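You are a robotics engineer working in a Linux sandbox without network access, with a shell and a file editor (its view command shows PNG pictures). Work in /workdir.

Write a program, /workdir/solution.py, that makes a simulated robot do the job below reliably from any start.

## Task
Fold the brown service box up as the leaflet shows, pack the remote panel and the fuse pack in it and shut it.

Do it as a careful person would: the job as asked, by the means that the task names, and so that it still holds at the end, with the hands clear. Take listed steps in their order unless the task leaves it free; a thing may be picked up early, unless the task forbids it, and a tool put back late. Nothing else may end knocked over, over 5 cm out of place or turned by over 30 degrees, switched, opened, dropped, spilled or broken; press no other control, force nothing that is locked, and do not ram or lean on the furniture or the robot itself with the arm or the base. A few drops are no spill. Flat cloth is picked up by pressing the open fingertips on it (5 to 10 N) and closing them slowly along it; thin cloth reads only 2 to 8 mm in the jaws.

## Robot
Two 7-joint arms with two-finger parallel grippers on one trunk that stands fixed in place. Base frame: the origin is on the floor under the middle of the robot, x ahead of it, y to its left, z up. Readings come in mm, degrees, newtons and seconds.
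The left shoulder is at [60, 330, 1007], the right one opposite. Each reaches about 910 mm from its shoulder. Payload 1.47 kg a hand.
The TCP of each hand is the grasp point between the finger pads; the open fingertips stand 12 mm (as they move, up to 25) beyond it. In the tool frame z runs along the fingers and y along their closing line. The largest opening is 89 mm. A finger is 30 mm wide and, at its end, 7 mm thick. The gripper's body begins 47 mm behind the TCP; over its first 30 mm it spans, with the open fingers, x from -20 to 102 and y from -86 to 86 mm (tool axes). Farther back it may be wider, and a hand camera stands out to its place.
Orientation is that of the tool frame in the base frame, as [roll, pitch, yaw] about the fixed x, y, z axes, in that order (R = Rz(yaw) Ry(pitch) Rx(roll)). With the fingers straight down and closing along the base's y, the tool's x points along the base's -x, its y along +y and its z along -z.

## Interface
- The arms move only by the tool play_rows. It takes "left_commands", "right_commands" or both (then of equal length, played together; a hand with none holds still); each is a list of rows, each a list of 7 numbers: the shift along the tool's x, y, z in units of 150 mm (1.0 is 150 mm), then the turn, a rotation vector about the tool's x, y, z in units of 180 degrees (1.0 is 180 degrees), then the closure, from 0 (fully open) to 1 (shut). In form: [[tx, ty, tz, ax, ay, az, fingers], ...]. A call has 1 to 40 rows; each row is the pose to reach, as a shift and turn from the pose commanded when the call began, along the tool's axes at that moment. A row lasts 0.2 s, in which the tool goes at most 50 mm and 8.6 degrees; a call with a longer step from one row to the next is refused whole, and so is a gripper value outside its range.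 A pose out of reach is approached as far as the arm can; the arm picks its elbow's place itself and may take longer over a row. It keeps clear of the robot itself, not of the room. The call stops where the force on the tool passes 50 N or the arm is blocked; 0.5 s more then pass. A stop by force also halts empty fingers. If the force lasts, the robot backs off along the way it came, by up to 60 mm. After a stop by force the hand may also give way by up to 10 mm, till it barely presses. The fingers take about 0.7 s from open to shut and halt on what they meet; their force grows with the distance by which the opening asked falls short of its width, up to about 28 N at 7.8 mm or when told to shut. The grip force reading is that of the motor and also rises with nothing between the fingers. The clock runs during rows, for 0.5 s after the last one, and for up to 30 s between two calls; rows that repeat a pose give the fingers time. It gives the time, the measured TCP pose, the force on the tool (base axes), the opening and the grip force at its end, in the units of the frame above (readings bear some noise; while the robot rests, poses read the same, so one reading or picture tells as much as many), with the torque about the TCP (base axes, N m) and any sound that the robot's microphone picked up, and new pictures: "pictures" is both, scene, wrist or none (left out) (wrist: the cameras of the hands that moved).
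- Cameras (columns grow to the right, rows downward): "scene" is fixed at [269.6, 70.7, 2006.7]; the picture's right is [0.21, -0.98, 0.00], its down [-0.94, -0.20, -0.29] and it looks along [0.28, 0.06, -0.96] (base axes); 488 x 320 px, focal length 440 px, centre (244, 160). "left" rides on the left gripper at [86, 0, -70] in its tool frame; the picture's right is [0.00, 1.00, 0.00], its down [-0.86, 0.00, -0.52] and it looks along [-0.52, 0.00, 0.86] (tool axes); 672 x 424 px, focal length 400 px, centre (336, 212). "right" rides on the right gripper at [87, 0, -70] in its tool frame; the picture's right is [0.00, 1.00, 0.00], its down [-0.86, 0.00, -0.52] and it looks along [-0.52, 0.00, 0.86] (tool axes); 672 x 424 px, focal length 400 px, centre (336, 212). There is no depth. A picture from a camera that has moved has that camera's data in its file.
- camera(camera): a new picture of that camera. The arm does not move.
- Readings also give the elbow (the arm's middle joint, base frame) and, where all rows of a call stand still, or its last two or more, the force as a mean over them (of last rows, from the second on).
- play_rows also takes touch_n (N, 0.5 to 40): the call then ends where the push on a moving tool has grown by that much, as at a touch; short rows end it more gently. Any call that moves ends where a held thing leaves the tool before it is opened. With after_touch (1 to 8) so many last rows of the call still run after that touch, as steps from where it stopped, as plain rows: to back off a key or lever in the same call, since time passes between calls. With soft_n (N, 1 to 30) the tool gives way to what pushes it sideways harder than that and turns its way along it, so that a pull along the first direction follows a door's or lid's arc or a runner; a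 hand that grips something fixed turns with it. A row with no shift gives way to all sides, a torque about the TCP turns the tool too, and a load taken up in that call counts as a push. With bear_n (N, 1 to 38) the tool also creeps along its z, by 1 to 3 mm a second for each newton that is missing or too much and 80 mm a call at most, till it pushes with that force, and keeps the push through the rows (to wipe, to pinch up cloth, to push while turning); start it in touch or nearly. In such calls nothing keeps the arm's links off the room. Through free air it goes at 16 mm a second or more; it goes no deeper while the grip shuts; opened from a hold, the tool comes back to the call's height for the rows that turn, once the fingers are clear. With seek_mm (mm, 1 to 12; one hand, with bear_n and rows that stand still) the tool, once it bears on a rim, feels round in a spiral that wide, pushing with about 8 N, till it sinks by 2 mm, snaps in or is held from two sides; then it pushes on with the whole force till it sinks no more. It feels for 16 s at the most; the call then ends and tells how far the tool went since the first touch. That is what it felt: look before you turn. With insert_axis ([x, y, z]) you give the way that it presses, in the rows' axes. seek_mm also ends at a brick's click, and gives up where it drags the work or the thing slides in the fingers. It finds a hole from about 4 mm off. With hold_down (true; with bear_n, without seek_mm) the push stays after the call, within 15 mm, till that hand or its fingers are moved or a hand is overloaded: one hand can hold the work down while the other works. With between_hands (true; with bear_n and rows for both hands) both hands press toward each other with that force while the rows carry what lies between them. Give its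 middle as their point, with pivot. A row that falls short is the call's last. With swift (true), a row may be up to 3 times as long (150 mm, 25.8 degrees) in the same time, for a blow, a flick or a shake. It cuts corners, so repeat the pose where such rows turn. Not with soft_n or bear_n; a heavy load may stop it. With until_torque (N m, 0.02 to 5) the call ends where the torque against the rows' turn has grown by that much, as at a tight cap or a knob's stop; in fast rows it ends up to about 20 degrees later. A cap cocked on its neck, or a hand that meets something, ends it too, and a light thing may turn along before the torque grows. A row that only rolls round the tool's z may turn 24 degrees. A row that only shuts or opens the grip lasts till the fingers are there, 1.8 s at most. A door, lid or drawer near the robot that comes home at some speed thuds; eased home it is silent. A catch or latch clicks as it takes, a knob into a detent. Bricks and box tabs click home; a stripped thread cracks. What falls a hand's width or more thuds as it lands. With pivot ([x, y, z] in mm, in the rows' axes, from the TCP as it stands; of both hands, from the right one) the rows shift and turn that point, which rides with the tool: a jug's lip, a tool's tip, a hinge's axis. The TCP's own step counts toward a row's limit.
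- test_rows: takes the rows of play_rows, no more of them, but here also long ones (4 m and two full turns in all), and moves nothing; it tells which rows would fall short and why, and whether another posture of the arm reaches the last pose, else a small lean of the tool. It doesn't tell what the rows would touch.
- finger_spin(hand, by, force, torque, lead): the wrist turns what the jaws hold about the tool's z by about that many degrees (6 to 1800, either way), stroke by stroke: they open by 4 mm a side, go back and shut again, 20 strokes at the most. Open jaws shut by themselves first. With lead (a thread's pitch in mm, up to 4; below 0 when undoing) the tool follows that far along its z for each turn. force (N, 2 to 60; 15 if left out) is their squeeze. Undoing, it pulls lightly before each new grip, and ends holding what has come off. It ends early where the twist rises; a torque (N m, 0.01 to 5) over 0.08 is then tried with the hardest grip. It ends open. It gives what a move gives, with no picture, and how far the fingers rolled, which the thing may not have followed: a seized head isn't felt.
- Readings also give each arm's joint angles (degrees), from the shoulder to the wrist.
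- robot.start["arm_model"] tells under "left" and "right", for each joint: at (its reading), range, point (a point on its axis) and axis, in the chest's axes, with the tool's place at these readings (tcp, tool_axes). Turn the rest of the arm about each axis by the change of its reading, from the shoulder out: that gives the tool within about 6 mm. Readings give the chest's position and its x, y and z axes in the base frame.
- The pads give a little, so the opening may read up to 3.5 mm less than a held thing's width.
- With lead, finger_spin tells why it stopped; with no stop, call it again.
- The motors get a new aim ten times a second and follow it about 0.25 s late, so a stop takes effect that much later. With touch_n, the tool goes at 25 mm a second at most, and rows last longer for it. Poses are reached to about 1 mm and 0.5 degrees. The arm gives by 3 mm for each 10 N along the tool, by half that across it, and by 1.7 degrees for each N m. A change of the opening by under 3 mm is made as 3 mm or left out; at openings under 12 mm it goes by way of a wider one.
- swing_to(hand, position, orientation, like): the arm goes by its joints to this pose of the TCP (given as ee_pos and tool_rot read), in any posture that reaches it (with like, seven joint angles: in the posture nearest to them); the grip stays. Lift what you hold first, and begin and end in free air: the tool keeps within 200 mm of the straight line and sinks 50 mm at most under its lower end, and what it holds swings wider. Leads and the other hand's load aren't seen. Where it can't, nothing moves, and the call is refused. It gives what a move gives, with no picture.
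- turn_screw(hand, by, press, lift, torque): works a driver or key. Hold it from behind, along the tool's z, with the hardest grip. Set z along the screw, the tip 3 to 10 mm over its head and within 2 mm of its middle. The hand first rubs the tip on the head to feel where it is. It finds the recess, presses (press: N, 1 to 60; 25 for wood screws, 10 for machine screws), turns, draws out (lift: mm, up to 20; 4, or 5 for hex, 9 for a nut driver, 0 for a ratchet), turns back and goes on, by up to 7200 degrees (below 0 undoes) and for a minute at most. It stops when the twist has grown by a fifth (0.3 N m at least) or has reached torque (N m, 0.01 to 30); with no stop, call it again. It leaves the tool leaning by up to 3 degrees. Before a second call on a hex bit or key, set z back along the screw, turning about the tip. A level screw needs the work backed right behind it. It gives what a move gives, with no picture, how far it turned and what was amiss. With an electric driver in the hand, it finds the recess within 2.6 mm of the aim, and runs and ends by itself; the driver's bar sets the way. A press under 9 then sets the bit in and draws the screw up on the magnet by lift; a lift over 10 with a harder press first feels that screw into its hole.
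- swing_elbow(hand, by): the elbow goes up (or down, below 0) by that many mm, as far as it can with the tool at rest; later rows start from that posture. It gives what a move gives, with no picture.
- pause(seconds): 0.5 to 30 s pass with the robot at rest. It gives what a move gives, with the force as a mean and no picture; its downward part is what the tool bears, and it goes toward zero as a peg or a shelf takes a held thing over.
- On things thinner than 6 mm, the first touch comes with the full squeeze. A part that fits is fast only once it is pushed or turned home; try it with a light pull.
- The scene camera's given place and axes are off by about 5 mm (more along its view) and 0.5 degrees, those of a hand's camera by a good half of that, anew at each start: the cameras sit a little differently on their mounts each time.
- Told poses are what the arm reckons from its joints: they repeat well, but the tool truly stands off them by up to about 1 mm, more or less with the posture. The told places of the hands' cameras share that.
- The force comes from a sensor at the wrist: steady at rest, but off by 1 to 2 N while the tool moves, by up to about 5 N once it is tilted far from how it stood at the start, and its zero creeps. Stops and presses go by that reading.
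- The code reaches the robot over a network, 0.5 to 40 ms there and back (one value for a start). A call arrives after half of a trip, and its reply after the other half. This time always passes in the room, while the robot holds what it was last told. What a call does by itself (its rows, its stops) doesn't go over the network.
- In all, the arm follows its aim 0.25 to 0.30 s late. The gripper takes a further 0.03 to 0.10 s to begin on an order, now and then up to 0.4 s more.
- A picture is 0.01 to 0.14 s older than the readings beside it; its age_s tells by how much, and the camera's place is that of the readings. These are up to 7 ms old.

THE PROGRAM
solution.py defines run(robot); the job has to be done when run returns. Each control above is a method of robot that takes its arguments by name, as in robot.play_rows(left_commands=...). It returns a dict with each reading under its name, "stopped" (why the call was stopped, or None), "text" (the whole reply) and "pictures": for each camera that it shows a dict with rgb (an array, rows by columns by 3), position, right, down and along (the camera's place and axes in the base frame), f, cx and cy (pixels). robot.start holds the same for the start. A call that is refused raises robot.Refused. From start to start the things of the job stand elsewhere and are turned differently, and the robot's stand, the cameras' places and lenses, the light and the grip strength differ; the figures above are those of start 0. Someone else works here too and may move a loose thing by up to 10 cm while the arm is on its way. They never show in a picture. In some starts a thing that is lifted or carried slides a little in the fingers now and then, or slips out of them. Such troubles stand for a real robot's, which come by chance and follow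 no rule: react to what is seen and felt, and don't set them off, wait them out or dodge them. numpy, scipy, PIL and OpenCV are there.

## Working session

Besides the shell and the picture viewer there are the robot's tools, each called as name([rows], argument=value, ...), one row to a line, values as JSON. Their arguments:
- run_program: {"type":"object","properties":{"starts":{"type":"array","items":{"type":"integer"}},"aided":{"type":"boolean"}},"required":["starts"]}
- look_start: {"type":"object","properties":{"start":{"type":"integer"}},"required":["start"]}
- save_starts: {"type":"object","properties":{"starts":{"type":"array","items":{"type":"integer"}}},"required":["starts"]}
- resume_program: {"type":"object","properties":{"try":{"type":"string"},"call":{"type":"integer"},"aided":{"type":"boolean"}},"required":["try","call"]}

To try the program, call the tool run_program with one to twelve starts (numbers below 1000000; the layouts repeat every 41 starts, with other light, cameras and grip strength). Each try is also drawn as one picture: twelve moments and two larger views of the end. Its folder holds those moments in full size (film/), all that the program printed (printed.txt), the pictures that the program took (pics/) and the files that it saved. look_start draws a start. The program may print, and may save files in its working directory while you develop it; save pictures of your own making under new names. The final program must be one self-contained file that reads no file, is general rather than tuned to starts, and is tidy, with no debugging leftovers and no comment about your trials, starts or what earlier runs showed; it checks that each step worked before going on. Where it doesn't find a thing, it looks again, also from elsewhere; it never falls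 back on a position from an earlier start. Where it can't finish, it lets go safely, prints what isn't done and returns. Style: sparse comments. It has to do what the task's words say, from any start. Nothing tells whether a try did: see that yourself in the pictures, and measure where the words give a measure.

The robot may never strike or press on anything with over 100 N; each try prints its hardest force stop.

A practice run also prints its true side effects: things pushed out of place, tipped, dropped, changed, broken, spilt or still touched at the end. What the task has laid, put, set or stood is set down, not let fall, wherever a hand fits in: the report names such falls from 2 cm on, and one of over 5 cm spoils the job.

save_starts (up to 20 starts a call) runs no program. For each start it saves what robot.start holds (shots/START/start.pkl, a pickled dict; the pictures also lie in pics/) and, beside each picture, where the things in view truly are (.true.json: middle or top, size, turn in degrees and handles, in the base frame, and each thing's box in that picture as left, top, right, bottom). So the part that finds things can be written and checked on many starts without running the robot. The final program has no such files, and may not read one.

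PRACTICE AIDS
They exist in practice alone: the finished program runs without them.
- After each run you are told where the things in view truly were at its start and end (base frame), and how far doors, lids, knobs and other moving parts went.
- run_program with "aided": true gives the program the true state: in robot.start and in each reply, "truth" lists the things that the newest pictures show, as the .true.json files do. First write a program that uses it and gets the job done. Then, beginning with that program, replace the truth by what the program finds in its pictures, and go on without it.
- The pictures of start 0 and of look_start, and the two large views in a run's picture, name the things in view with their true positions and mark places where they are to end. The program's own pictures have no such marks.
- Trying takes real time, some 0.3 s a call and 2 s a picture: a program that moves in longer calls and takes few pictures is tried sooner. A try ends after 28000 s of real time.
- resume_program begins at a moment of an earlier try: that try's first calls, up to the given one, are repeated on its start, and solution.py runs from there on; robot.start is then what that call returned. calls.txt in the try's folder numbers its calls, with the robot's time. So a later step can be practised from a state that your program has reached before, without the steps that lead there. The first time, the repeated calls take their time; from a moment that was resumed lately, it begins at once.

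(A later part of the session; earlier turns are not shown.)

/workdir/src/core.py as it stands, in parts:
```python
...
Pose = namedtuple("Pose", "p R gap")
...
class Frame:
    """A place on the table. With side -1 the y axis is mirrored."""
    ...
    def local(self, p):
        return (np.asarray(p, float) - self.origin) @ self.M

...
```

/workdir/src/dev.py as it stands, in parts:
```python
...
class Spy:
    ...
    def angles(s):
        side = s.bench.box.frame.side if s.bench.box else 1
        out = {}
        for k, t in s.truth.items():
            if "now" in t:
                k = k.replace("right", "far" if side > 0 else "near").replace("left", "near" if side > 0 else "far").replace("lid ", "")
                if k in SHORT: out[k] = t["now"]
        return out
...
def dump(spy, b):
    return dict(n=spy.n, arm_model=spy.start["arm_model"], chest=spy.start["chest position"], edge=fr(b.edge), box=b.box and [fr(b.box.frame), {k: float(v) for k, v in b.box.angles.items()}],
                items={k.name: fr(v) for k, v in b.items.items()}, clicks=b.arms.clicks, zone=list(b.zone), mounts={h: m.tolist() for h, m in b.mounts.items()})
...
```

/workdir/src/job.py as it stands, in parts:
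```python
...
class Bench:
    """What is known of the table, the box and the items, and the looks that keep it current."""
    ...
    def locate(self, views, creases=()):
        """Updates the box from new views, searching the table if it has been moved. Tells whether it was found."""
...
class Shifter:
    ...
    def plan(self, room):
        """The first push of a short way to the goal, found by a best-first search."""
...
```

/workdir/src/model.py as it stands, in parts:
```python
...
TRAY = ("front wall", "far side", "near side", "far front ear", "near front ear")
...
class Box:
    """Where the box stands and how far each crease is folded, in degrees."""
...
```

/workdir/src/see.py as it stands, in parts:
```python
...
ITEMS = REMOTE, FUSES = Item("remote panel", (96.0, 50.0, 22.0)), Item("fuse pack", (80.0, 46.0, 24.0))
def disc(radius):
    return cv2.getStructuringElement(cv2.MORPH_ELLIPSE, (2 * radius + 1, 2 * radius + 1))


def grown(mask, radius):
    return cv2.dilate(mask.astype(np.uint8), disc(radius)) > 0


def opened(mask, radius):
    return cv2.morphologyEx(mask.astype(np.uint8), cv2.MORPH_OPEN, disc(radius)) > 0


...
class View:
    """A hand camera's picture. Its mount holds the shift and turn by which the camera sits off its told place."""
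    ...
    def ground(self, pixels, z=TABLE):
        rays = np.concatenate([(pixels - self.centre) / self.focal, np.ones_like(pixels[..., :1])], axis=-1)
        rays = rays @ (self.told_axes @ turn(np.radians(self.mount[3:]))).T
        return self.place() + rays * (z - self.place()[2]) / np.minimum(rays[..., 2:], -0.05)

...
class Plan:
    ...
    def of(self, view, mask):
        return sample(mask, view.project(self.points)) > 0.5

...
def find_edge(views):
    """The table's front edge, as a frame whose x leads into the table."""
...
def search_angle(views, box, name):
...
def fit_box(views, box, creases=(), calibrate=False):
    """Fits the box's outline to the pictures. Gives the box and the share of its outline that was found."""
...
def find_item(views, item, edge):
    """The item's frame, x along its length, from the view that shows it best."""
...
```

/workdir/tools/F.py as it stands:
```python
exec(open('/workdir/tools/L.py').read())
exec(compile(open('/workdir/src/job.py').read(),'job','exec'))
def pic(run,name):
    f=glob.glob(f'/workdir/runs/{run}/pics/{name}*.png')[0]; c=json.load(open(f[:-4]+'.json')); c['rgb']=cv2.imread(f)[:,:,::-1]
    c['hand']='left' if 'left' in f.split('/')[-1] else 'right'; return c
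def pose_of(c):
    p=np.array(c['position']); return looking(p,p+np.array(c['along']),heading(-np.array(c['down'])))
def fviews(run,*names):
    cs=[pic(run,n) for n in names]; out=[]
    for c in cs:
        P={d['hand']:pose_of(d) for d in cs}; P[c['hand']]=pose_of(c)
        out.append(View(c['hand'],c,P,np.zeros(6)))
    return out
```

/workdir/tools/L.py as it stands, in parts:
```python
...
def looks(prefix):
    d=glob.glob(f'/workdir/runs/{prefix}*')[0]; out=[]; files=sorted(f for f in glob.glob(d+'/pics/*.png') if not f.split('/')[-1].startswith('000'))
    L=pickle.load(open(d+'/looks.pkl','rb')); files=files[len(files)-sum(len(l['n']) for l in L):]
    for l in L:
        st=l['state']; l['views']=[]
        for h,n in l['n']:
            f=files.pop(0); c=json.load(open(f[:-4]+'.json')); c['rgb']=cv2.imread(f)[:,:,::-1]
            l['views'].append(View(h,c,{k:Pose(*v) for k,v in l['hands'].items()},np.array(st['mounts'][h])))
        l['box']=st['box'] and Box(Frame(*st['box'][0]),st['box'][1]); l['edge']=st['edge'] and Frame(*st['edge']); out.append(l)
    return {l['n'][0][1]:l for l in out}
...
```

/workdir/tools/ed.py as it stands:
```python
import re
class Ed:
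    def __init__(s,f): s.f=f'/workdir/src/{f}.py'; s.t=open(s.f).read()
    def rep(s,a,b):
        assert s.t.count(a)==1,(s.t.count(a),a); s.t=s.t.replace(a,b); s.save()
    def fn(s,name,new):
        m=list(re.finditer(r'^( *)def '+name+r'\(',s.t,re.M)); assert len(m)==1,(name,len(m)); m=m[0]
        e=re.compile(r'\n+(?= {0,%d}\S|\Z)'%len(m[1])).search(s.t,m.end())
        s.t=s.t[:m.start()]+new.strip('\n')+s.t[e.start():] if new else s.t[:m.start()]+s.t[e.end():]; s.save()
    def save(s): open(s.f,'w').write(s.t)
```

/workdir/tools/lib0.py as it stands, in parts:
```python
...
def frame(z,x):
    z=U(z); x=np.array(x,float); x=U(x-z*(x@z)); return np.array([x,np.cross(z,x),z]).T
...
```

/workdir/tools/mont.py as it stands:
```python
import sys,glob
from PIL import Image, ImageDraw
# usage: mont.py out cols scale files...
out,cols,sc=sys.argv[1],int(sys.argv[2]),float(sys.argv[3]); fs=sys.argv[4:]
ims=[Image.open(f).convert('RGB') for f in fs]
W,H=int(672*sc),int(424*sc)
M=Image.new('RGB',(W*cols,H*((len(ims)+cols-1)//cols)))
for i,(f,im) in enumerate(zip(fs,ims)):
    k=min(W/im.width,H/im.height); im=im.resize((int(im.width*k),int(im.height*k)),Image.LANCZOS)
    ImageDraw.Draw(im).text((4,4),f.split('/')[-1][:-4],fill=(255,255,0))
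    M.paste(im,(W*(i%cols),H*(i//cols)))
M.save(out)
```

View /tmp/m.png

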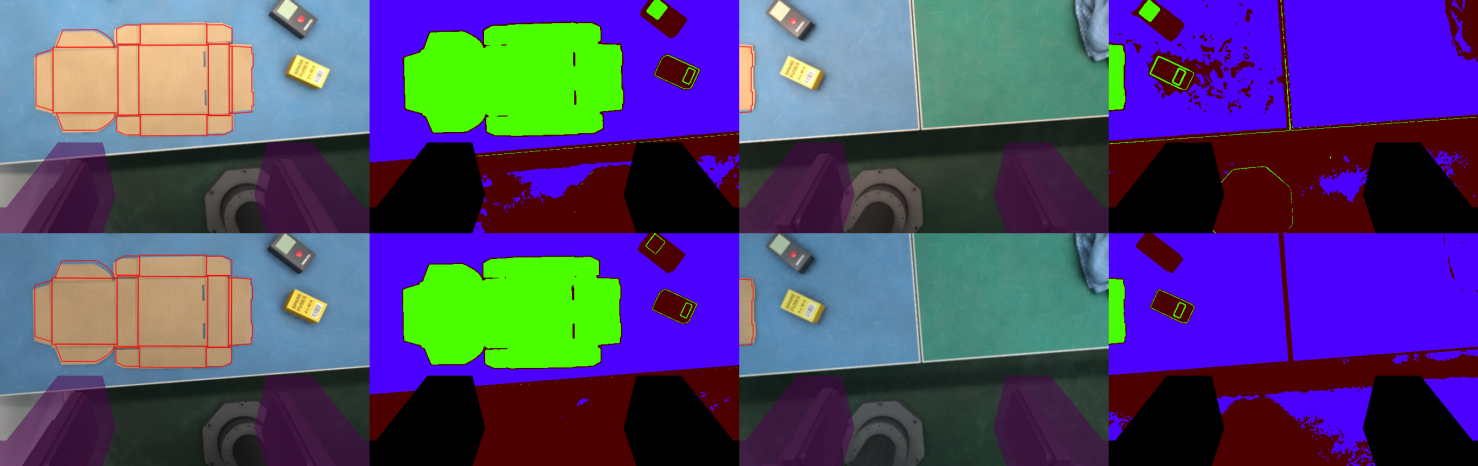

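save_starts(starts=[300,301,302,303,304,305,306,307,308,309,310,311,312,313,314,315,316,317,318,319])

```text
shots/300: start.pkl, pics/000_scene.true.json, pics/000_right.true.json, pics/000_left.true.json
shots/301: start.pkl, pics/000_scene.true.json, pics/000_right.true.json, pics/000_left.true.json
shots/302: start.pkl, pics/000_scene.true.json, pics/000_right.true.json, pics/000_left.true.json
shots/303: start.pkl, pics/000_scene.true.json, pics/000_right.true.json, pics/000_left.true.json
shots/304: start.pkl, pics/000_scene.true.json, pics/000_right.true.json, pics/000_left.true.json
shots/305: start.pkl, pics/000_scene.true.json, pics/000_right.true.json, pics/000_left.true.json
shots/306: start.pkl, pics/000_scene.true.json, pics/000_right.true.json, pics/000_left.true.json
shots/307: start.pkl, pics/000_scene.true.json, pics/000_right.true.json, pics/000_left.true.json
shots/308: start.pkl, pics/000_scene.true.json, pics/000_right.true.json, pics/000_left.true.json
shots/309: start.pkl, pics/000_scene.true.json, pics/000_right.true.json, pics/000_left.true.json
shots/310: start.pkl, pics/000_scene.true.json, pics/000_right.true.json, pics/000_left.true.json
shots/311: start.pkl, pics/000_scene.true.json, pics/000_right.true.json, pics/000_left.true.json
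shots/312: start.pkl, pics/000_scene.true.json, pics/000_right.true.json, pics/000_left.true.json
shots/313: start.pkl, pics/000_scene.true.json, pics/000_right.true.json, pics/000_left.true.json
shots/314: start.pkl, pics/000_scene.true.json, pics/000_right.true.json, pics/000_left.true.json
shots/315: start.pkl, pics/000_scene.true.json, pics/000_right.true.json, pics/000_left.true.json
shots/316: start.pkl, pics/000_scene.true.json, pics/000_right.true.json, pics/000_left.true.json
shots/317: start.pkl, pics/000_scene.true.json, pics/000_right.true.json, pics/000_left.true.json
shots/318: start.pkl, pics/000_scene.true.json, pics/000_right.true.json, pics/000_left.true.json
shots/319: start.pkl, pics/000_scene.true.json, pics/000_right.true.json, pics/000_left.true.json
```

save_starts(starts=[320,321,322,323,324,325,326,327,328,329,330,331,332,333,334,335,336,337,338,339])

```text
shots/320: start.pkl, pics/000_scene.true.json, pics/000_right.true.json, pics/000_left.true.json
shots/321: start.pkl, pics/000_scene.true.json, pics/000_right.true.json, pics/000_left.true.json
shots/322: start.pkl, pics/000_scene.true.json, pics/000_right.true.json, pics/000_left.true.json
shots/323: start.pkl, pics/000_scene.true.json, pics/000_right.true.json, pics/000_left.true.json
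shots/324: start.pkl, pics/000_scene.true.json, pics/000_right.true.json, pics/000_left.true.json
shots/325: start.pkl, pics/000_scene.true.json, pics/000_right.true.json, pics/000_left.true.json
shots/326: start.pkl, pics/000_scene.true.json, pics/000_right.true.json, pics/000_left.true.json
shots/327: start.pkl, pics/000_scene.true.json, pics/000_right.true.json, pics/000_left.true.json
shots/328: start.pkl, pics/000_scene.true.json, pics/000_right.true.json, pics/000_left.true.json
shots/329: start.pkl, pics/000_scene.true.json, pics/000_right.true.json, pics/000_left.true.json
shots/330: start.pkl, pics/000_scene.true.json, pics/000_right.true.json, pics/000_left.true.json
shots/331: start.pkl, pics/000_scene.true.json, pics/000_right.true.json, pics/000_left.true.json
shots/332: start.pkl, pics/000_scene.true.json, pics/000_right.true.json, pics/000_left.true.json
shots/333: start.pkl, pics/000_scene.true.json, pics/000_right.true.json, pics/000_left.true.json
shots/334: start.pkl, pics/000_scene.true.json, pics/000_right.true.json, pics/000_left.true.json
shots/335: start.pkl, pics/000_scene.true.json, pics/000_right.true.json, pics/000_left.true.json
shots/336: start.pkl, pics/000_scene.true.json, pics/000_right.true.json, pics/000_left.true.json
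shots/337: start.pkl, pics/000_scene.true.json, pics/000_right.true.json, pics/000_left.true.json
shots/338: start.pkl, pics/000_scene.true.json, pics/000_right.true.json, pics/000_left.true.json
shots/339: start.pkl, pics/000_scene.true.json, pics/000_right.true.json, pics/000_left.true.json
```

```bash
cd /workdir && ls shots | wc -l; ls runs | wc -l; df -h . | tail -1; nproc; python3 tools/mont.py /tmp/m.png 6 0.35 shots/30[0-9]/pics/000_left.png shots/31[0-1]/pics/000_left.png shots/30[0-9]/pics/000_right.png shots/31[0-1]/pics/000_right.png
```

```text
83
125
/dev/vda        252G  3.8G   78G   5% /
2
```

View /tmp/m.png

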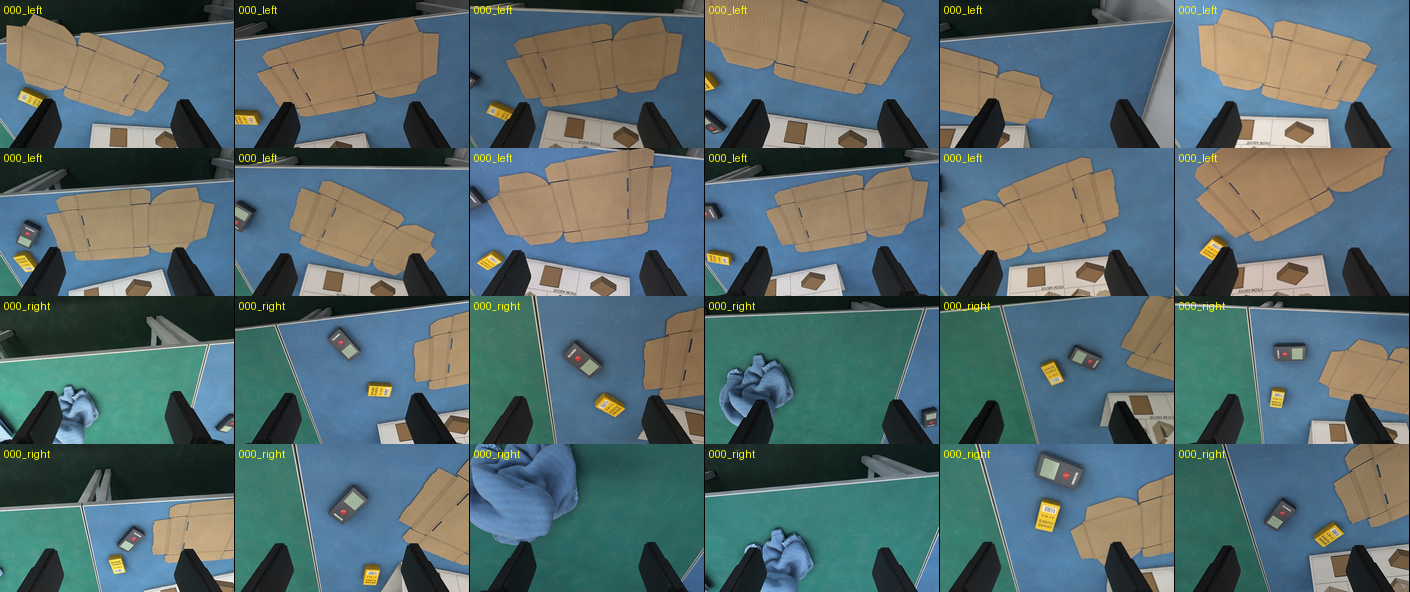

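```bash
cd /workdir && cat > /tmp/st.py <<'E'
exec(open('/workdir/tools/F.py').read())
rows=[]
files=sorted(glob.glob('/workdir/shots/*/pics/000_left.png')+glob.glob('/workdir/shots/*/pics/000_right.png'))
for r in sorted(glob.glob('/workdir/runs/06[0356]*')): files+=sorted(glob.glob(r+'/pics/*_left.png')+glob.glob(r+'/pics/*_right.png'))
for f in files:
    c=json.load(open(f[:-4]+'.json')); c['rgb']=cv2.imread(f)[:,:,::-1]; h='left' if 'left' in f else 'right'
    if 'position' not in c: continue
    v=View(h,c,{h:pose_of(c)},np.zeros(6))
    g=cv2.GaussianBlur(v.light,(0,0),2); flat=(np.abs(cv2.Laplacian(g,-1))<1)&v.seen
    masks=dict(card=(v.red>-0.05)&(v.blue<-0.07)&(v.blue>-.6)&(v.light>70),blue=(v.blue>0.08)&(v.red<-0.08)&(v.light>80),green=(v.blue<0.03)&(v.red<-0.2)&(v.light>90))
    row={'f':f}
    for k,m in masks.items():
        m=cv2.erode((m&v.seen).astype('u1'),disc(5))>0
        if m.sum()>5000: row[k]=[np.percentile(a[m],[2,50,98]) for a in (v.red,v.blue,v.light)]
    fin=cv2.erode((~v.seen).astype('u1'),disc(25))>0
    fin&=v.light<90
    row['fin']=[np.percentile(a[fin],[2,50,98]) for a in (v.red,v.blue,v.light)] if fin.sum()>100 else None
    rows.append(row)
pickle.dump(rows,open('/tmp/rows.pkl','wb'))
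print(len(rows))
for k in ('card','blue','green','fin'):
    A=np.array([r[k] for r in rows if r.get(k) is not None]); F=[r['f'] for r in rows if r.get(k) is not None]
    for i,n in enumerate(('red','blue','light')):
        np.set_printoptions(precision=2)
        print(k,n,'lo',np.percentile(A[:,i,0],[0,1,50]),'med',np.percentile(A[:,i,1],[0,1,50,99,100]),'hi',np.percentile(A[:,i,2],[50,99,100]),F[A[:,i,1].argmin()][14:],F[A[:,i,1].argmax()][14:])
E
time python3 /tmp/st.py
```

```text
2844
card red lo [-0.04 -0.01  0.14] med [-0.    0.07  0.16  0.23  0.25] hi [0.2  0.31 0.32] 063_start87/pics/031_right.png 065_start104/pics/343_right.png
card blue lo [-0.58 -0.41 -0.3 ] med [-0.51 -0.33 -0.26 -0.16 -0.09] hi [-0.22 -0.08 -0.07] 065_start104/pics/031_right.png 063_start87/pics/031_right.png
card light lo [74.84 78.89 97.59] med [ 83.77 114.88 161.15 223.36 254.6 ] hi [179.95 248.6  254.99] 066_start6061/pics/295_right.png 066_start50505/pics/030_right.png
blue red lo [-0.54 -0.51 -0.42] med [-0.48 -0.47 -0.38 -0.26 -0.21] hi [-0.33 -0.15 -0.09] 063_start100/pics/282_right.png /11/pics/000_right.png
blue blue lo [0.09 0.12 0.22] med [0.14 0.17 0.24 0.34 0.36] hi [0.26 0.37 0.38] /1/pics/000_right.png 063_start100/pics/282_right.png
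blue light lo [ 84.52  92.47 135.62] med [105.35 124.92 171.3  226.63 252.76] hi [187.96 254.1  254.98] /333/pics/000_left.png 065_start104/pics/045_right.png
green red lo [-0.9  -0.85 -0.75] med [-0.8  -0.76 -0.65 -0.53 -0.52] hi [-0.56 -0.44 -0.4 ] 066_start235/pics/271_left.png 066_start50505/pics/013_right.png
green blue lo [-0.21 -0.19 -0.12] med [-0.2  -0.17 -0.1  -0.    0.  ] hi [-0.09  0.02  0.02] /1/pics/000_right.png 063_start89/pics/045_right.png
green light lo [ 91.01  91.85 113.42] med [ 93.81  97.72 130.88 186.16 201.36] hi [139.63 196.54 221.11] 066_start1000/pics/309_left.png 065_start104/pics/045_right.png
fin red lo [-0.82 -0.61 -0.36] med [-0.28 -0.19 -0.05  0.05  0.07] hi [0.01 0.13 0.22] 063_start100/pics/031_right.png 063_start99/pics/252_left.png
fin blue lo [-0.32 -0.24 -0.14] med [-0.07 -0.06  0.02  0.13  0.17] hi [0.09 0.28 0.35] 065_start98/pics/274_right.png 063_start89/pics/292_right.png
fin light lo [ 5.63 12.29 26.05] med [19.33 26.77 42.54 60.72 68.74] hi [63.38 88.42 89.51] /333/pics/000_left.png 065_start104/pics/295_right.png
real	2m5.357s
user	1m57.622s
sys	0m2.404s
```

```bash
cd /workdir && cat > /tmp/st2.py <<'E'
import pickle,numpy as np,collections,cv2
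np.set_printoptions(precision=2,suppress=True,linewidth=200)
rows=pickle.load(open('/tmp/rows.pkl','rb'))
G=collections.defaultdict(lambda:collections.defaultdict(list))
for r in rows:
    key=(r['f'].split('/')[3],'left' in r['f'])
    for k in ('card','blue','green','fin'):
        if r.get(k) is not None: G[key][k].append(np.array(r[k])[:,1])
im=np.full((700,1100,3),255,'u1')
def P(r,b): return int(800+r*900),int(350-b*900)
for x in np.arange(-.8,.31,.1): cv2.line(im,P(x,-.4),P(x,.4),(220,)*3); cv2.putText(im,f'{x:.1f}',P(x,-.38),0,.4,(0,0,0))
for y in np.arange(-.3,.31,.1): cv2.line(im,P(-.9,y),P(.4,y),(220,)*3); cv2.putText(im,f'{y:.1f}',P(-.88,y),0,.4,(0,0,0))
for key,d in G.items():
    for k,c in (('card',(0,120,200)),('blue',(200,80,0)),('green',(0,160,0)),('fin',(60,60,60))):
        if d[k]:
            m=np.median(d[k],axis=0); cv2.circle(im,P(m[0],m[1]),3,c,-1 if 'start' in key[0] else 1)
cv2.imwrite('/tmp/m.png',im)
E
python3 /tmp/st2.py
```

```text
(no output)
```

View /tmp/m.png

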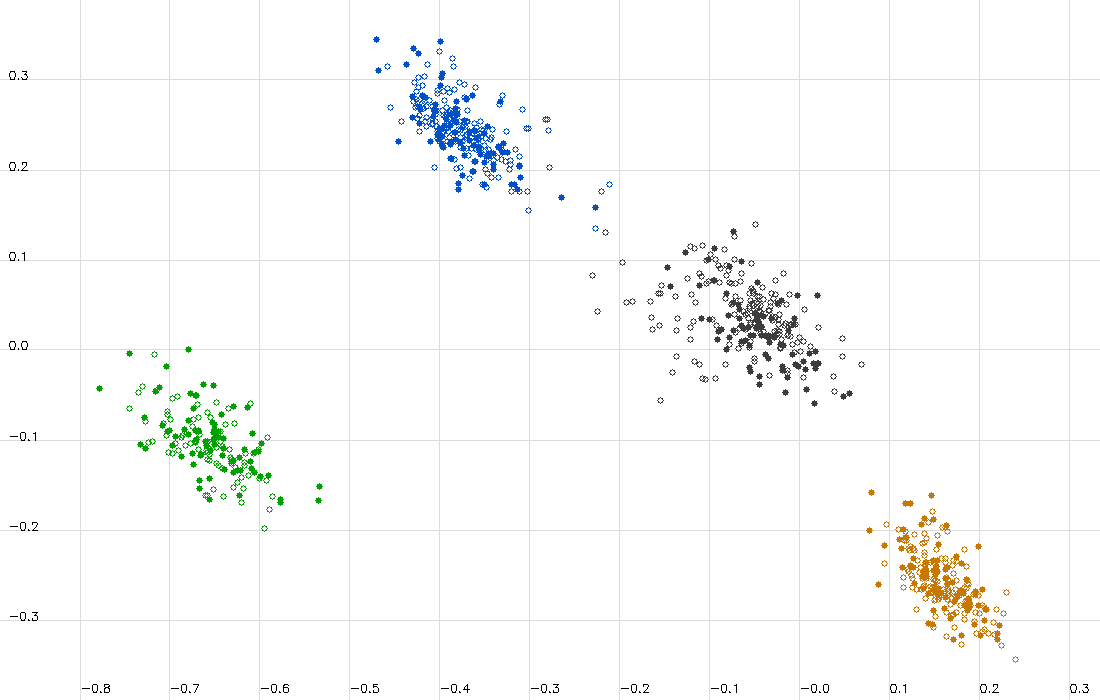

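```bash
cd /workdir && cat > /tmp/st3.py <<'E'
exec(open('/workdir/tools/F.py').read())
np.set_printoptions(precision=2)
R=[]
for r in sorted(glob.glob('/workdir/runs/06[0356]*')):
    r=r.split('/')[-1]
    names=[f.split('/')[-1][:3] for f in sorted(glob.glob(f'/workdir/runs/{r}/pics/*.png')) if '/000' not in f][:2]
    vs=fviews(r,*names); e=find_edge(vs)
    if '50505' in r: e=Frame((469,0),4.7)
    for v in vs:
        yy,xx=np.mgrid[:424,:672]; d=e.local(v.ground(np.dstack([xx,yy]).astype(float)))[...,0]
        g=v.rgb[...,1]; ref=np.percentile(g[v.seen],80); t=v.red-np.maximum(v.blue,0)
        fl=(d<-10)&v.seen&(t<-0.25); tb=(d>15)&(d<150)&v.seen&(t<-0.25)
        R.append([ref,*(np.percentile(g[fl],[50,99])/ref if fl.sum()>50 else (0,0)),*np.percentile(g[tb],[1,50])/ref])
R=np.array(R); print(np.percentile(R,[0,5,50,95,100],axis=0))
E
python3 /tmp/st3.py; grep -n "\.table\|\.light" src/*.py
```

```text
src/see.py:53:        self.light = self.rgb.max(axis=2)
src/see.py:59:        self.card = (self.red > -0.07) & (self.blue < -0.1) & (self.blue > -0.45) & (self.light > 45) & self.seen
src/see.py:60:        self.table = (self.red < -0.2) & (self.light > 55) & self.seen
src/see.py:107:        top = opened(plan.of(view, view.table), 4)
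src/see.py:108:        floor = plan.of(view, view.seen & ~grown(view.card, 3) & ~view.table)
src/see.py:131:        free |= plan.of(view, view.table | grown(view.outline(box), 3))
src/see.py:300:        mask = opened(mask & (view.light > 45) & view.seen, 1)Traceback (most recent call last):
  File "/tmp/st3.py", line 10, in <module>
    yy,xx=np.mgrid[:424,:672]; d=e.local(v.ground(np.dstack([xx,yy]).astype(float)))[...,0]
                                 ^^^^^^^
AttributeError: 'NoneType' object has no attribute 'local'
```

```bash
cd /workdir && python3 - <<'E'
s=open('/tmp/st3.py').read()
s=s.replace("    if '50505' in r","    if not e: print('none',r,names); continue\n    if '50505' in r")
open('/tmp/st3.py','w').write(s)
E
python3 /tmp/st3.py
```

```text
none 063_start99 ['006', '007']
[[ 96.62   0.2    0.3    0.37   0.77]
 [113.9    0.25   0.33   0.55   0.78]
 [147.06   0.29   0.38   0.71   0.88]
 [177.43   0.33   0.45   0.85   0.96]
 [205.47   0.37   0.49   0.89   0.99]]
```

```bash
cd /workdir && python3 - <<'E'
import sys; sys.path.insert(0,'tools')
from ed import Ed
e=Ed('see')
e.rep('self.table = (self.red < -0.2) & (self.light > 55) & self.seen','self.table = (self.red - np.maximum(self.blue, 0) < -0.27) & (self.light > 45) & self.seen')
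e=Ed('see')
e.rep('''        top = opened(plan.of(view, view.table), 4)
        floor = plan.of(view, view.seen & ~grown(view.card, 3) & ~view.table)
        for row, first in enumerate(top.argmax(axis=1)):
            if first > 12 and floor[row, first - 12:first - 1].all():''','''        green = view.rgb[..., 1]
        dark = view.seen & (green < 0.56 * np.percentile(green[view.seen], 80))
        top, floor = opened(plan.of(view, view.table & ~dark), 4), plan.of(view, dark)
        for row, first in enumerate(top.argmax(axis=1)):
            if first > 12 and floor[row, first - 12:first - 5].all():''')
E
cat > /tmp/e.py <<'E'
exec(open('/workdir/tools/F.py').read())
old={}
for f in ('core','model','see'): exec(open(f'/workdir/src_bak_066/{f}.py').read(),old)
np.set_printoptions(precision=1)
def alter(c,gain,r,b):
    c=dict(c); c['rgb']=np.clip(c['rgb']*gain*np.exp([r,0,b]),0,255); return c
D=[]
for r in sorted(glob.glob('/workdir/runs/06[0356]*')+glob.glob('/workdir/runs/05[0-9]*')):
    r=r.split('/')[-1]
    names=[f.split('/')[-1][:3] for f in sorted(glob.glob(f'/workdir/runs/{r}/pics/*.png')) if '/000' not in f][:2]
    if names!=['006','007']: continue
    cs=[pic(r,n) for n in names]; P={d['hand']:pose_of(d) for d in cs}
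    def E(ns,*a):
        e=ns['find_edge']([ns['View'](c['hand'],alter(c,*a),P,np.zeros(6)) for c in cs]); return np.array([e.origin[0],e.yaw]) if e else np.full(2,np.nan)
    o,n=E(old,1,0,0),E(globals(),1,0,0); D.append(n-o)
    print(r[9:],o,n-o,np.array([E(globals(),*a)[0]-n[0] for a in ((1.3,0,0),(.6,0,0),(1,.09,-.09),(1,-.09,.09),(1.2,.07,-.07))]))
print(np.nanmedian(D,axis=0))
E
time python3 /tmp/e.py
```

```text
44 [375.6  -0.2] [-0.6 -0. ] [-0.   0.   1.  -3.5  0.7]
52 [325.2  -4.3] [-0.3  0. ] [ 0.   0.1  0.9 -1.2  0.7]
55 [452.    6.5] [-0.1 -0. ] [ 0.   0.1  1.  -1.4  0.8]
65 [311.6   5.7] [-0.3 -0.3] [-0.   0.1  1.  -1.2  0.7]
66 [308.1  -1.6] [-1. -0.] [ 0.2  0.   1.2 -2.9  1.1]
70 [415.5  -5.1] [-0.9 -0.1] [ 0.1  0.   1.1 -2.   0.8]
49 [337.5  -5.7] [-0.7  0. ] [ 0.   0.   1.1 -3.2  0.8]
50 [408.5   5.4] [-0.3  0.1] [ 0.1  0.   0.9 -1.3  0.7]
54 [436.6   5.2] [-0.2  0.1] [ 0.   0.1  0.9 -1.8  0.7]
66 [308.2  -1.6] [-0.9 -0. ] [ 0.2  0.1  1.1 -2.9  1. ]
70 [415.4  -5.2] [-0.8 -0.1] [ 0.1  0.   1.  -2.1  0.8]
41 [466.3  -1.8] [-0.8 -0.1] [ 0.1  0.1  0.9 -1.   0.6]
47 [491.2   2.8] [0.1 0.1] [ 0.1  0.   0.9 -1.2  0.5]
60 [488.2   4.2] [-1.2  0.1] [-0.   0.   1.  -1.2  0.7]
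62 [319.8  -5.5] [-0.1 -0. ] [ 0.   0.   0.8 -1.5  0.6]
75 [469.    4.5] [ 0. -0.] [ 0.2  0.1  1.  -1.   0.7]
76 [491.5   1.4] [-0.5  0.1] [ 0.   0.   0.8 -1.3  0.6]
77 [323.6  -7.1] [-0.6  0. ] [ 0.1  0.1  1.1 -1.   0.9]
95 [441.    5.5] [-0.2  0.1] [-0.   0.1  1.  -1.3  0.7]
100 [359.2  -2.4] [-0.6  0.1] [ 0.3  0.   1.1 -3.6  0.7]
102 [376.2  -0.8] [-0.4  0. ] [ 0.   0.1  0.9 -1.4  0.6]
105 [327.5   0.3] [-0.5  0.1] [ 0.   0.1  0.9 -3.6  0.8]
83 [372.9   4.4] [-0.4  0.1] [ 0.1  0.1  1.  -1.6  0.8]
84 [352.9  -6.3] [-0.6 -0.1] [ 0.   0.1  1.2 -1.2  0.9]
86 [449.7  -1.8] [-1.2 -0. ] [ 0.1  0.   1.2 -0.9  1. ]
87 [348.8   0.2] [-0.2  0. ] [ 0.1  0.1  1.3 -2.2  0.3]
89 [334.5  -1.9] [-0.7 -0.1] [-0.   0.   1.1 -3.6  0.6]
92 [356.6   2.2] [-0.5  0.1] [ 0.  -0.   0.8 -1.6  0.6]
94 [376.8  -6.8] [-0.  -0.1] [ 0.   0.   0.8 -1.4  0.9]
97 [336.5  -1.8] [-0.5  0. ] [ 0.1  0.   1.  -2.7  0.7]
99 [nan nan] [nan nan] [ 0.   0.   1.  -1.   0.6]
104 [429.1   5. ] [-0.6  0.2] [ 0.4  0.   1.6 -1.2  1.1]
106 [312.1   5.4] [-0.4  0. ] [ 0.1  0.   0.9 -1.3  0.7]
108 [385.6   4.3] [-0.4  0.1] [ 0.2  0.1  0.9 -1.8  0.7]
109 [472.6   4.1] [-0.2  0.1] [ 0.   0.1  0.9 -1.1  0.7]
110 [367.4  -2.7] [-0.5  0. ] [-0.   0.   1.  -1.2  0.7]
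113 [404.3  -4.9] [-0.5  0. ] [ 0.1  0.1  1.  -1.4  0.7]
114 [439.8   6.8] [-0.4  0. ] [ 0.1  0.   1.  -1.   0.8]
119 [397.2  -1.4] [-0.2  0.1] [ 0.   0.1  1.1 -1.3  0.6]
120 [376.   -1.6] [-0.3  0.1] [-0.   0.1  0.7 -1.6  0.5]
98 [351.9   2.2] [-0.2  0. ] [ 0.   0.1  0.8 -1.   0.6]
1000 [353.4   2.2] [-0.3  0.1] [ 0.   0.   0.7 -1.2  0.5]
2345 [340.8  -5.8] [-0.5 -0. ] [ 0.   0.1  1.  -1.   0.8]
235 [364.3   2.2] [-0.4  0.1] [ 0.   0.1  0.9 -2.4  0.7]
238 [400.2   1.2] [ 0.9 -0.1] [-0.   0.   1.5 -1.5  1.2]
242 [391.5  -1.2] [-0.1  0.2] [ 0.3  0.1  1.  -3.1  0.9]
31337 [433.8   5.5] [-0.  0.] [ 0.   0.   0.8 -1.   0.5]
4711 [394.4  -1.3] [ 0.2 -0.1] [ 0.1 -0.   1.  -1.   0.6]
50505 [360.3  -4. ] [110.6   8.5] [-0.   0.1  0.9 -1.   0.7]
6061 [469.2   4.7] [-0.2  0. ] [ 0.1  0.   0.8 -1.2  0.5]
777 [360.7   4. ] [-0.5  0.1] [-0.   0.1  1.1 -1.6  0.9]
8192 [403.5   1.9] [-0.3  0. ] [ 0.   0.   1.2 -1.   0.7]
99999 [463.9  -2.2] [-0.2  0. ] [ 0.   0.1  0.9 -2.5  0.8]
[-0.4  0. ]
real	1m0.834s
user	0m55.498s
sys	0m4.896s
```

```bash
cd /workdir && cat src/dev.py | head -70
```

```text
import json, pickle, traceback, sys
LOG = open("log.txt", "w")
def log(*a):
    print(*a, file=LOG); LOG.flush()
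def r0(v, n=0): return " ".join(f"{x:.{n}f}" for x in np.ravel(v))
SHORT = {"front wall": "fw", "wall top": "wt", "inner wall": "iw", "back wall": "bw", "lid": "lid", "flap": "flap", "far side": "Fs", "near side": "Ns",
         "far front ear": "Ffe", "near front ear": "Nfe", "far back ear": "Fbe", "near back ear": "Nbe", "far wing": "Fw", "near wing": "Nw"}
class Spy:
    def __init__(s, robot):
        s.r = robot; s.Refused = robot.Refused; s.n = STATE["n"] if STATE else 0; s.start = dict(robot.start); s.bench = None; s.truth = {}; s.shown = {}
        if STATE: s.start.update(arm_model=STATE["arm_model"], **{"chest position": STATE["chest"]})
        s.note(s.start)
    def note(s, rep):
        for t in rep.get("truth") or []: s.truth[t["name"].replace("brown service box ", "")] = t
    def angles(s):
        side = s.bench.box.frame.side if s.bench.box else 1
        out = {}
        for k, t in s.truth.items():
            if "now" in t:
                k = k.replace("right", "far" if side > 0 else "near").replace("left", "near" if side > 0 else "far").replace("lid ", "")
                if k in SHORT: out[k] = t["now"]
        return out
    def __getattr__(s, name):
        def call(**kw):
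            rep = getattr(s.r, name)(**kw); s.n += 1; s.note(rep)
            if name == "camera": return rep
            f = sys._getframe(1)
            while f.f_code.co_name in ("play", "move", "go", "press", "swing"): f = f.f_back
            line = f"{s.n} {f.f_code.co_name}"
            for h in HANDS:
                if h + "_commands" in kw or kw.get("hand") == h:
                    R = Rotation.from_euler("xyz", rep[h + "_tool_rot"], degrees=True).as_matrix(); w = rep[h + "_grip_width"]
                    p = np.array(rep[h + "_ee_pos"]) + R[:, 2] * tip_length(w)
                    line += f" {h[0]}({r0(s.bench.box.frame.local(p) if s.bench.box else p)}) g{w:.0f}"
                    if np.linalg.norm(rep[h + "_force"]) > 2.5: line += f" F({r0(rep[h + '_force'])})"
                    if rep[h + "_grip_force"] > 3 and w > 1: line += f" G{rep[h + '_grip_force']:.0f}"
                    q = rep[h + "_joint angles"]
                    if abs(q[2]) > 50 or abs(q[4]) > 120 or abs(q[6]) > 155: line += f" q({r0(q)})"
            for k, v in s.angles().items():
                if abs(v - s.shown.get(k, 0)) > 1.5: line += f" {SHORT[k]}={v:.0f}"; s.shown[k] = v
            b = s.truth.get("brown service box")
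            if b and abs(b["tilt"] - s.shown.get("tilt", 0)) >= 2: line += f" tilt={b['tilt']}"; s.shown["tilt"] = b["tilt"]
            extra = [l for l in rep["text"].split("\n") if not any(l.startswith(k) for k in ("time_s", "left_", "right_", "chest", "truth", "left joints", "right joints")) and l.strip()]
            extra = " | ".join(extra)
            if f.f_code.co_name != "views" or "q(" in line or "short" in extra or rep["stopped"]: log(line, extra[:400])
            return rep
        return call
def fr(f): return f and [f.origin.tolist(), float(f.yaw), f.side]
def dump(spy, b):
    return dict(n=spy.n, arm_model=spy.start["arm_model"], chest=spy.start["chest position"], edge=fr(b.edge), box=b.box and [fr(b.box.frame), {k: float(v) for k, v in b.box.angles.items()}],
                items={k.name: fr(v) for k, v in b.items.items()}, clicks=b.arms.clicks, zone=list(b.zone), mounts={h: m.tolist() for h, m in b.mounts.items()})
def run(robot):
    spy = Spy(robot); b = spy.bench = Bench(spy); spy.Refused = robot.Refused
    if STATE:
        b.edge = Frame(*STATE["edge"]); b.box = Box(Frame(*STATE["box"][0]), STATE["box"][1])
        b.items = {i: Frame(*STATE["items"][i.name]) for i in ITEMS if i.name in STATE["items"]}
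        b.arms.clicks = STATE.get("clicks", 0); b.zone = Zone(*STATE.get("zone", ANYWHERE))
        for h in HANDS: b.mounts[h][:] = STATE["mounts"][h]
    views0, locate0, looks = b.views, b.locate, []
    def views(poses):
        out = views0(poses)
        for i, v in enumerate(out): v.n = spy.n - len(out) + i + 1
        looks.append(dict(n=[(v.hand, v.n) for v in out], hands={h: tuple(b.arms.measured(h)) for h in HANDS}, state=dump(spy, b), truth=dict(spy.truth), angles=spy.angles()))
        return out
    def locate(vs, creases=()):
        ok = locate0(vs, creases); t = spy.truth.get("brown service box"); f = b.box.frame
        line = f"  LOOK {vs[0].n} {ok} q={fit_box(vs, b.box, creases)[1]:.2f} at {r0(f.origin[:2], 1)} {wrap(f.yaw):.1f}"
        if t: line += f" err {r0((f.origin - t['centre'])[:2], 1)} {wrap(f.yaw - t['yaw'], 180):.1f}"
```

```bash
cd /workdir && cat > tools/stress.py <<'E'
exec(open('/workdir/tools/F.py').read())
np.set_printoptions(precision=2)
def raw(prefix):
    d=glob.glob(f'/workdir/runs/{prefix}')[0]; files=sorted(f for f in glob.glob(d+'/pics/*.png') if not f.split('/')[-1].startswith('000'))
    L=pickle.load(open(d+'/looks.pkl','rb')); files=files[len(files)-sum(len(l['n']) for l in L):]
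    for l in L:
        l['c']=[]
        for h,n in l['n']:
            f=files.pop(0); c=json.load(open(f[:-4]+'.json')); c['rgb']=cv2.imread(f)[:,:,::-1]; c['hand']=h; l['c'].append(c)
    return L
def alter(c,gain,r,b):
    c=dict(c); c['rgb']=np.clip(c['rgb']*gain*np.exp([r,0,b]),0,255); return c
CASES={'cold':(1,0.05,-0.13),'cold+':(1.2,.08,-.16),'warm':(1,.27,-.39),'warm+':(1.2,.24,-.35),'dark':(.65,.16,-.26),'pink':(1,.22,-.18),'green':(1,.08,-.33)}
for run in sys.argv[1:]:
    L=raw(run); own={}
    mk=lambda l,f:[View(c['hand'],f(c),{k:Pose(*v) for k,v in l['hands'].items()},np.array(l['state']['mounts'][c['hand']])) for c in l['c']]
    two=[i for i,l in enumerate(L[:-1]) if len(l['n'])==2 and i>3]
    for v in mk(L[two[0]],lambda c:c): own[v.hand]=np.median(v.red[v.card]),np.median(v.blue[v.card])
    res={k:[] for k in CASES}; miss={k:[] for k in CASES}; tot=0
    for i,l in enumerate(L[:-1]):
        if i<1: continue
        base=mk(l,lambda c:c); st=L[i+1]['state']; box=Box(Frame(*st['box'][0]),st['box'][1]); edge=Frame(*st['edge'])
        cre=[n for n,a in box.angles.items() if a and n not in ('wall top','inner wall') and not (box.angles['inner wall']>90 and n in TRAY)]
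        b0=i in two and fit_box(base,box,cre)
        doit=(len(base)==1 and base[0].hand=='right') or box.angles['flap']>0
        it0={it:find_item(base,it,edge) for it in ITEMS} if doit else {}; tot+=sum(map(bool,it0.values()))
        for k,(g,r,b) in CASES.items():
            vs=mk(l,lambda c:alter(c,g,r-own[c['hand']][0],b-own[c['hand']][1]))
            if b0:
                b1=fit_box(vs,box,cre); res[k].append([b0[1],b1[1],np.linalg.norm(b1[0].frame.origin-b0[0].frame.origin),max([abs(b1[0].angles[c]-b0[0].angles[c]) for c in cre]+[0])])
            for it,f0 in it0.items():
                f1=find_item(vs,it,edge)
                if bool(f0)!=bool(f1): miss[k].append(f"{l['n'][0][1]}{it.name[0]}{'+' if f1 else '-'}")
                elif f0 and np.linalg.norm(f0.origin-f1.origin)>3: miss[k].append(f"{l['n'][0][1]}{it.name[0]}:{np.linalg.norm(f0.origin-f1.origin):.0f}")
    print(run,np.array(list(own.values())).ravel(),'items',tot)
    for k in CASES:
        A=np.array(res[k]); print(f"  {k:6} share {A[:,0].min():.2f}->{A[:,1].min():.2f} dpos {A[:,2].max():.1f} dang {A[:,3].max():.1f}",' '.join(miss[k]))
E
(time python3 tools/stress.py 065_start104 063_start100 > /tmp/s1.txt 2>&1 &  python3 tools/stress.py 063_start89 065_start110 > /tmp/s2.txt 2>&1; wait); cat /tmp/s1.txt /tmp/s2.txt
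```

```text
065_start104 [ 0.22 -0.3   0.19 -0.28] items 28
  cold   share 0.13->0.20 dpos 143.9 dang 22.9 9f- 11f- 21f- 23f- 33f- 36f- 46f- 49f- 227f- 229f- 249f- 251f- 253f-
  cold+  share 0.13->0.37 dpos 77.4 dang 9.5 9f- 11f- 21f- 23f- 33f- 36f- 46f- 49f- 227f- 229f- 245r:4 249f- 251f- 253f- 266r:4
  warm   share 0.13->0.25 dpos 134.1 dang 87.2 
  warm+  share 0.13->0.26 dpos 134.2 dang 11.3 11f- 23f- 33f:3 36f- 86f+ 245r:4 251f- 266r:4
  dark   share 0.13->0.25 dpos 132.7 dang 5.1 
  pink   share 0.13->0.21 dpos 109.7 dang 11.3 11f- 21f- 23f- 36f- 251f-
  green  share 0.13->0.24 dpos 132.6 dang 5.1 
063_start100 [ 0.12 -0.17  0.08 -0.15] items 23
  cold   share 0.30->0.06 dpos 42.0 dang 16.1 
  cold+  share 0.30->0.29 dpos 4.8 dang 13.4 
  warm   share 0.30->0.34 dpos 14.2 dang 48.8 275r:4
  warm+  share 0.30->0.34 dpos 14.3 dang 19.9 275r:4
  dark   share 0.30->0.38 dpos 14.3 dang 87.1 
  pink   share 0.30->0.37 dpos 14.1 dang 18.8 
  green  share 0.30->0.28 dpos 2.1 dang 24.7 
063_start89 [ 0.14 -0.16  0.12 -0.17] items 28
  cold   share 0.39->0.09 dpos 45.3 dang 84.9 263f:6
  cold+  share 0.39->0.13 dpos 1.6 dang 4.5 
  warm   share 0.39->0.26 dpos 30.1 dang 85.0 
  warm+  share 0.39->0.28 dpos 43.6 dang 85.0 
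  dark   share 0.39->0.22 dpos 21.9 dang 84.9 
  pink   share 0.39->0.38 dpos 2.6 dang 5.8 
  green  share 0.39->0.29 dpos 13.4 dang 85.0 
065_start110 [ 0.17 -0.27  0.2  -0.28] items 31
  cold   share 0.37->0.37 dpos 2.8 dang 88.1 
  cold+  share 0.37->0.37 dpos 0.6 dang 88.1 271r:3 293r:3
  warm   share 0.37->0.31 dpos 0.9 dang 40.1 258f-
  warm+  share 0.37->0.25 dpos 13.9 dang 26.0 271r:3 293r:3
  dark   share 0.37->0.37 dpos 4.7 dang 10.2 293f:5
  pink   share 0.37->0.38 dpos 0.5 dang 88.1 
  green  share 0.37->0.28 dpos 14.2 dang 4.3 56f+
real	1m29.354s
user	1m26.560s
sys	0m0.390s
```

```bash
cd /workdir && python3 - <<'E'
s=open('tools/stress.py').read()
s=s.replace("st=L[i+1]['state']","st=l['state']")
s=s.replace("b0=i in two and fit_box(base,box,cre)","b0=i in two and whole(base,box,cre)").replace("b1=fit_box(vs,box,cre)","b1=whole(vs,box,cre)")
s=s.replace("CASES={","""def whole(vs,box,cre):
    b=Bench.__new__(Bench); b.box=box; uns=[n for n in cre if box.angles[n]*4%1==0 and box.angles[n]!=88.5]
    if uns: b.locate(vs)
    for n in uns*2: b.box=search_angle(vs,b.box,n)
    b.locate(vs,cre); return b.box,fit_box(vs,b.box,cre)[1],uns
CASES={""")
s=s.replace("for c in cre]+[0])])","for c in b0[2]]+[0])])")
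open('tools/stress.py','w').write(s)
E
(time python3 tools/stress.py 065_start104 063_start100 > /tmp/s1.txt 2>&1 &  python3 tools/stress.py 063_start89 065_start110 > /tmp/s2.txt 2>&1; wait); cut -c1-60 /tmp/s1.txt /tmp/s2.txt; python3 tools/mont.py /tmp/m.png 3 0.7 $(ls runs/065_start104/pics/*right.png | sed -n 3,8p)
```

```text
065_start104 [ 0.22 -0.3   0.19 -0.28] items 28
  cold   share 0.86->0.75 dpos 1.2 dang 3.1 9f- 11f- 21f- 23
  cold+  share 0.86->0.86 dpos 0.7 dang 1.8 9f- 11f- 21f- 23
  warm   share 0.86->0.72 dpos 0.5 dang 90.4 
  warm+  share 0.86->0.80 dpos 0.3 dang 0.8 11f- 23f- 33f:3 
  dark   share 0.86->0.79 dpos 0.3 dang 32.6 
  pink   share 0.86->0.86 dpos 0.4 dang 1.3 11f- 21f- 23f- 3
  green  share 0.86->0.85 dpos 0.1 dang 0.4 
063_start100 [ 0.12 -0.17  0.08 -0.15] items 23
  cold   share 0.87->0.43 dpos 10.6 dang 6.3 
  cold+  share 0.87->0.88 dpos 0.4 dang 0.4 
  warm   share 0.87->0.80 dpos 2.7 dang 2.4 275r:4
  warm+  share 0.87->0.84 dpos 2.5 dang 2.9 275r:4
  dark   share 0.87->0.44 dpos 10.9 dang 22.7 
  pink   share 0.87->0.88 dpos 1.2 dang 1.5 
  green  share 0.87->0.86 dpos 2.6 dang 1.7 
063_start89 [ 0.14 -0.16  0.12 -0.17] items 28
  cold   share 0.78->0.44 dpos 10.3 dang 14.1 263f:6
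  cold+  share 0.78->0.78 dpos 0.6 dang 0.3 
  warm   share 0.78->0.86 dpos 1.9 dang 2.5 
  warm+  share 0.78->0.90 dpos 1.9 dang 2.8 
  dark   share 0.78->0.60 dpos 2.6 dang 5.4 
  pink   share 0.78->0.94 dpos 1.2 dang 1.2 
  green  share 0.78->0.91 dpos 1.9 dang 2.4 
065_start110 [ 0.17 -0.27  0.2  -0.28] items 31
  cold   share 0.87->0.78 dpos 3.7 dang 2.1 
  cold+  share 0.87->0.87 dpos 0.5 dang 1.3 271r:3 293r:3
  warm   share 0.87->0.77 dpos 0.8 dang 0.9 258f-
  warm+  share 0.87->0.85 dpos 0.5 dang 0.6 271r:3 293r:3
  dark   share 0.87->0.78 dpos 4.5 dang 6.5 293f:5
  pink   share 0.87->0.88 dpos 0.5 dang 2.8 
  green  share 0.87->0.86 dpos 0.5 dang 0.4 56f+
real	2m48.233s
user	2m44.045s
sys	0m0.677s
```

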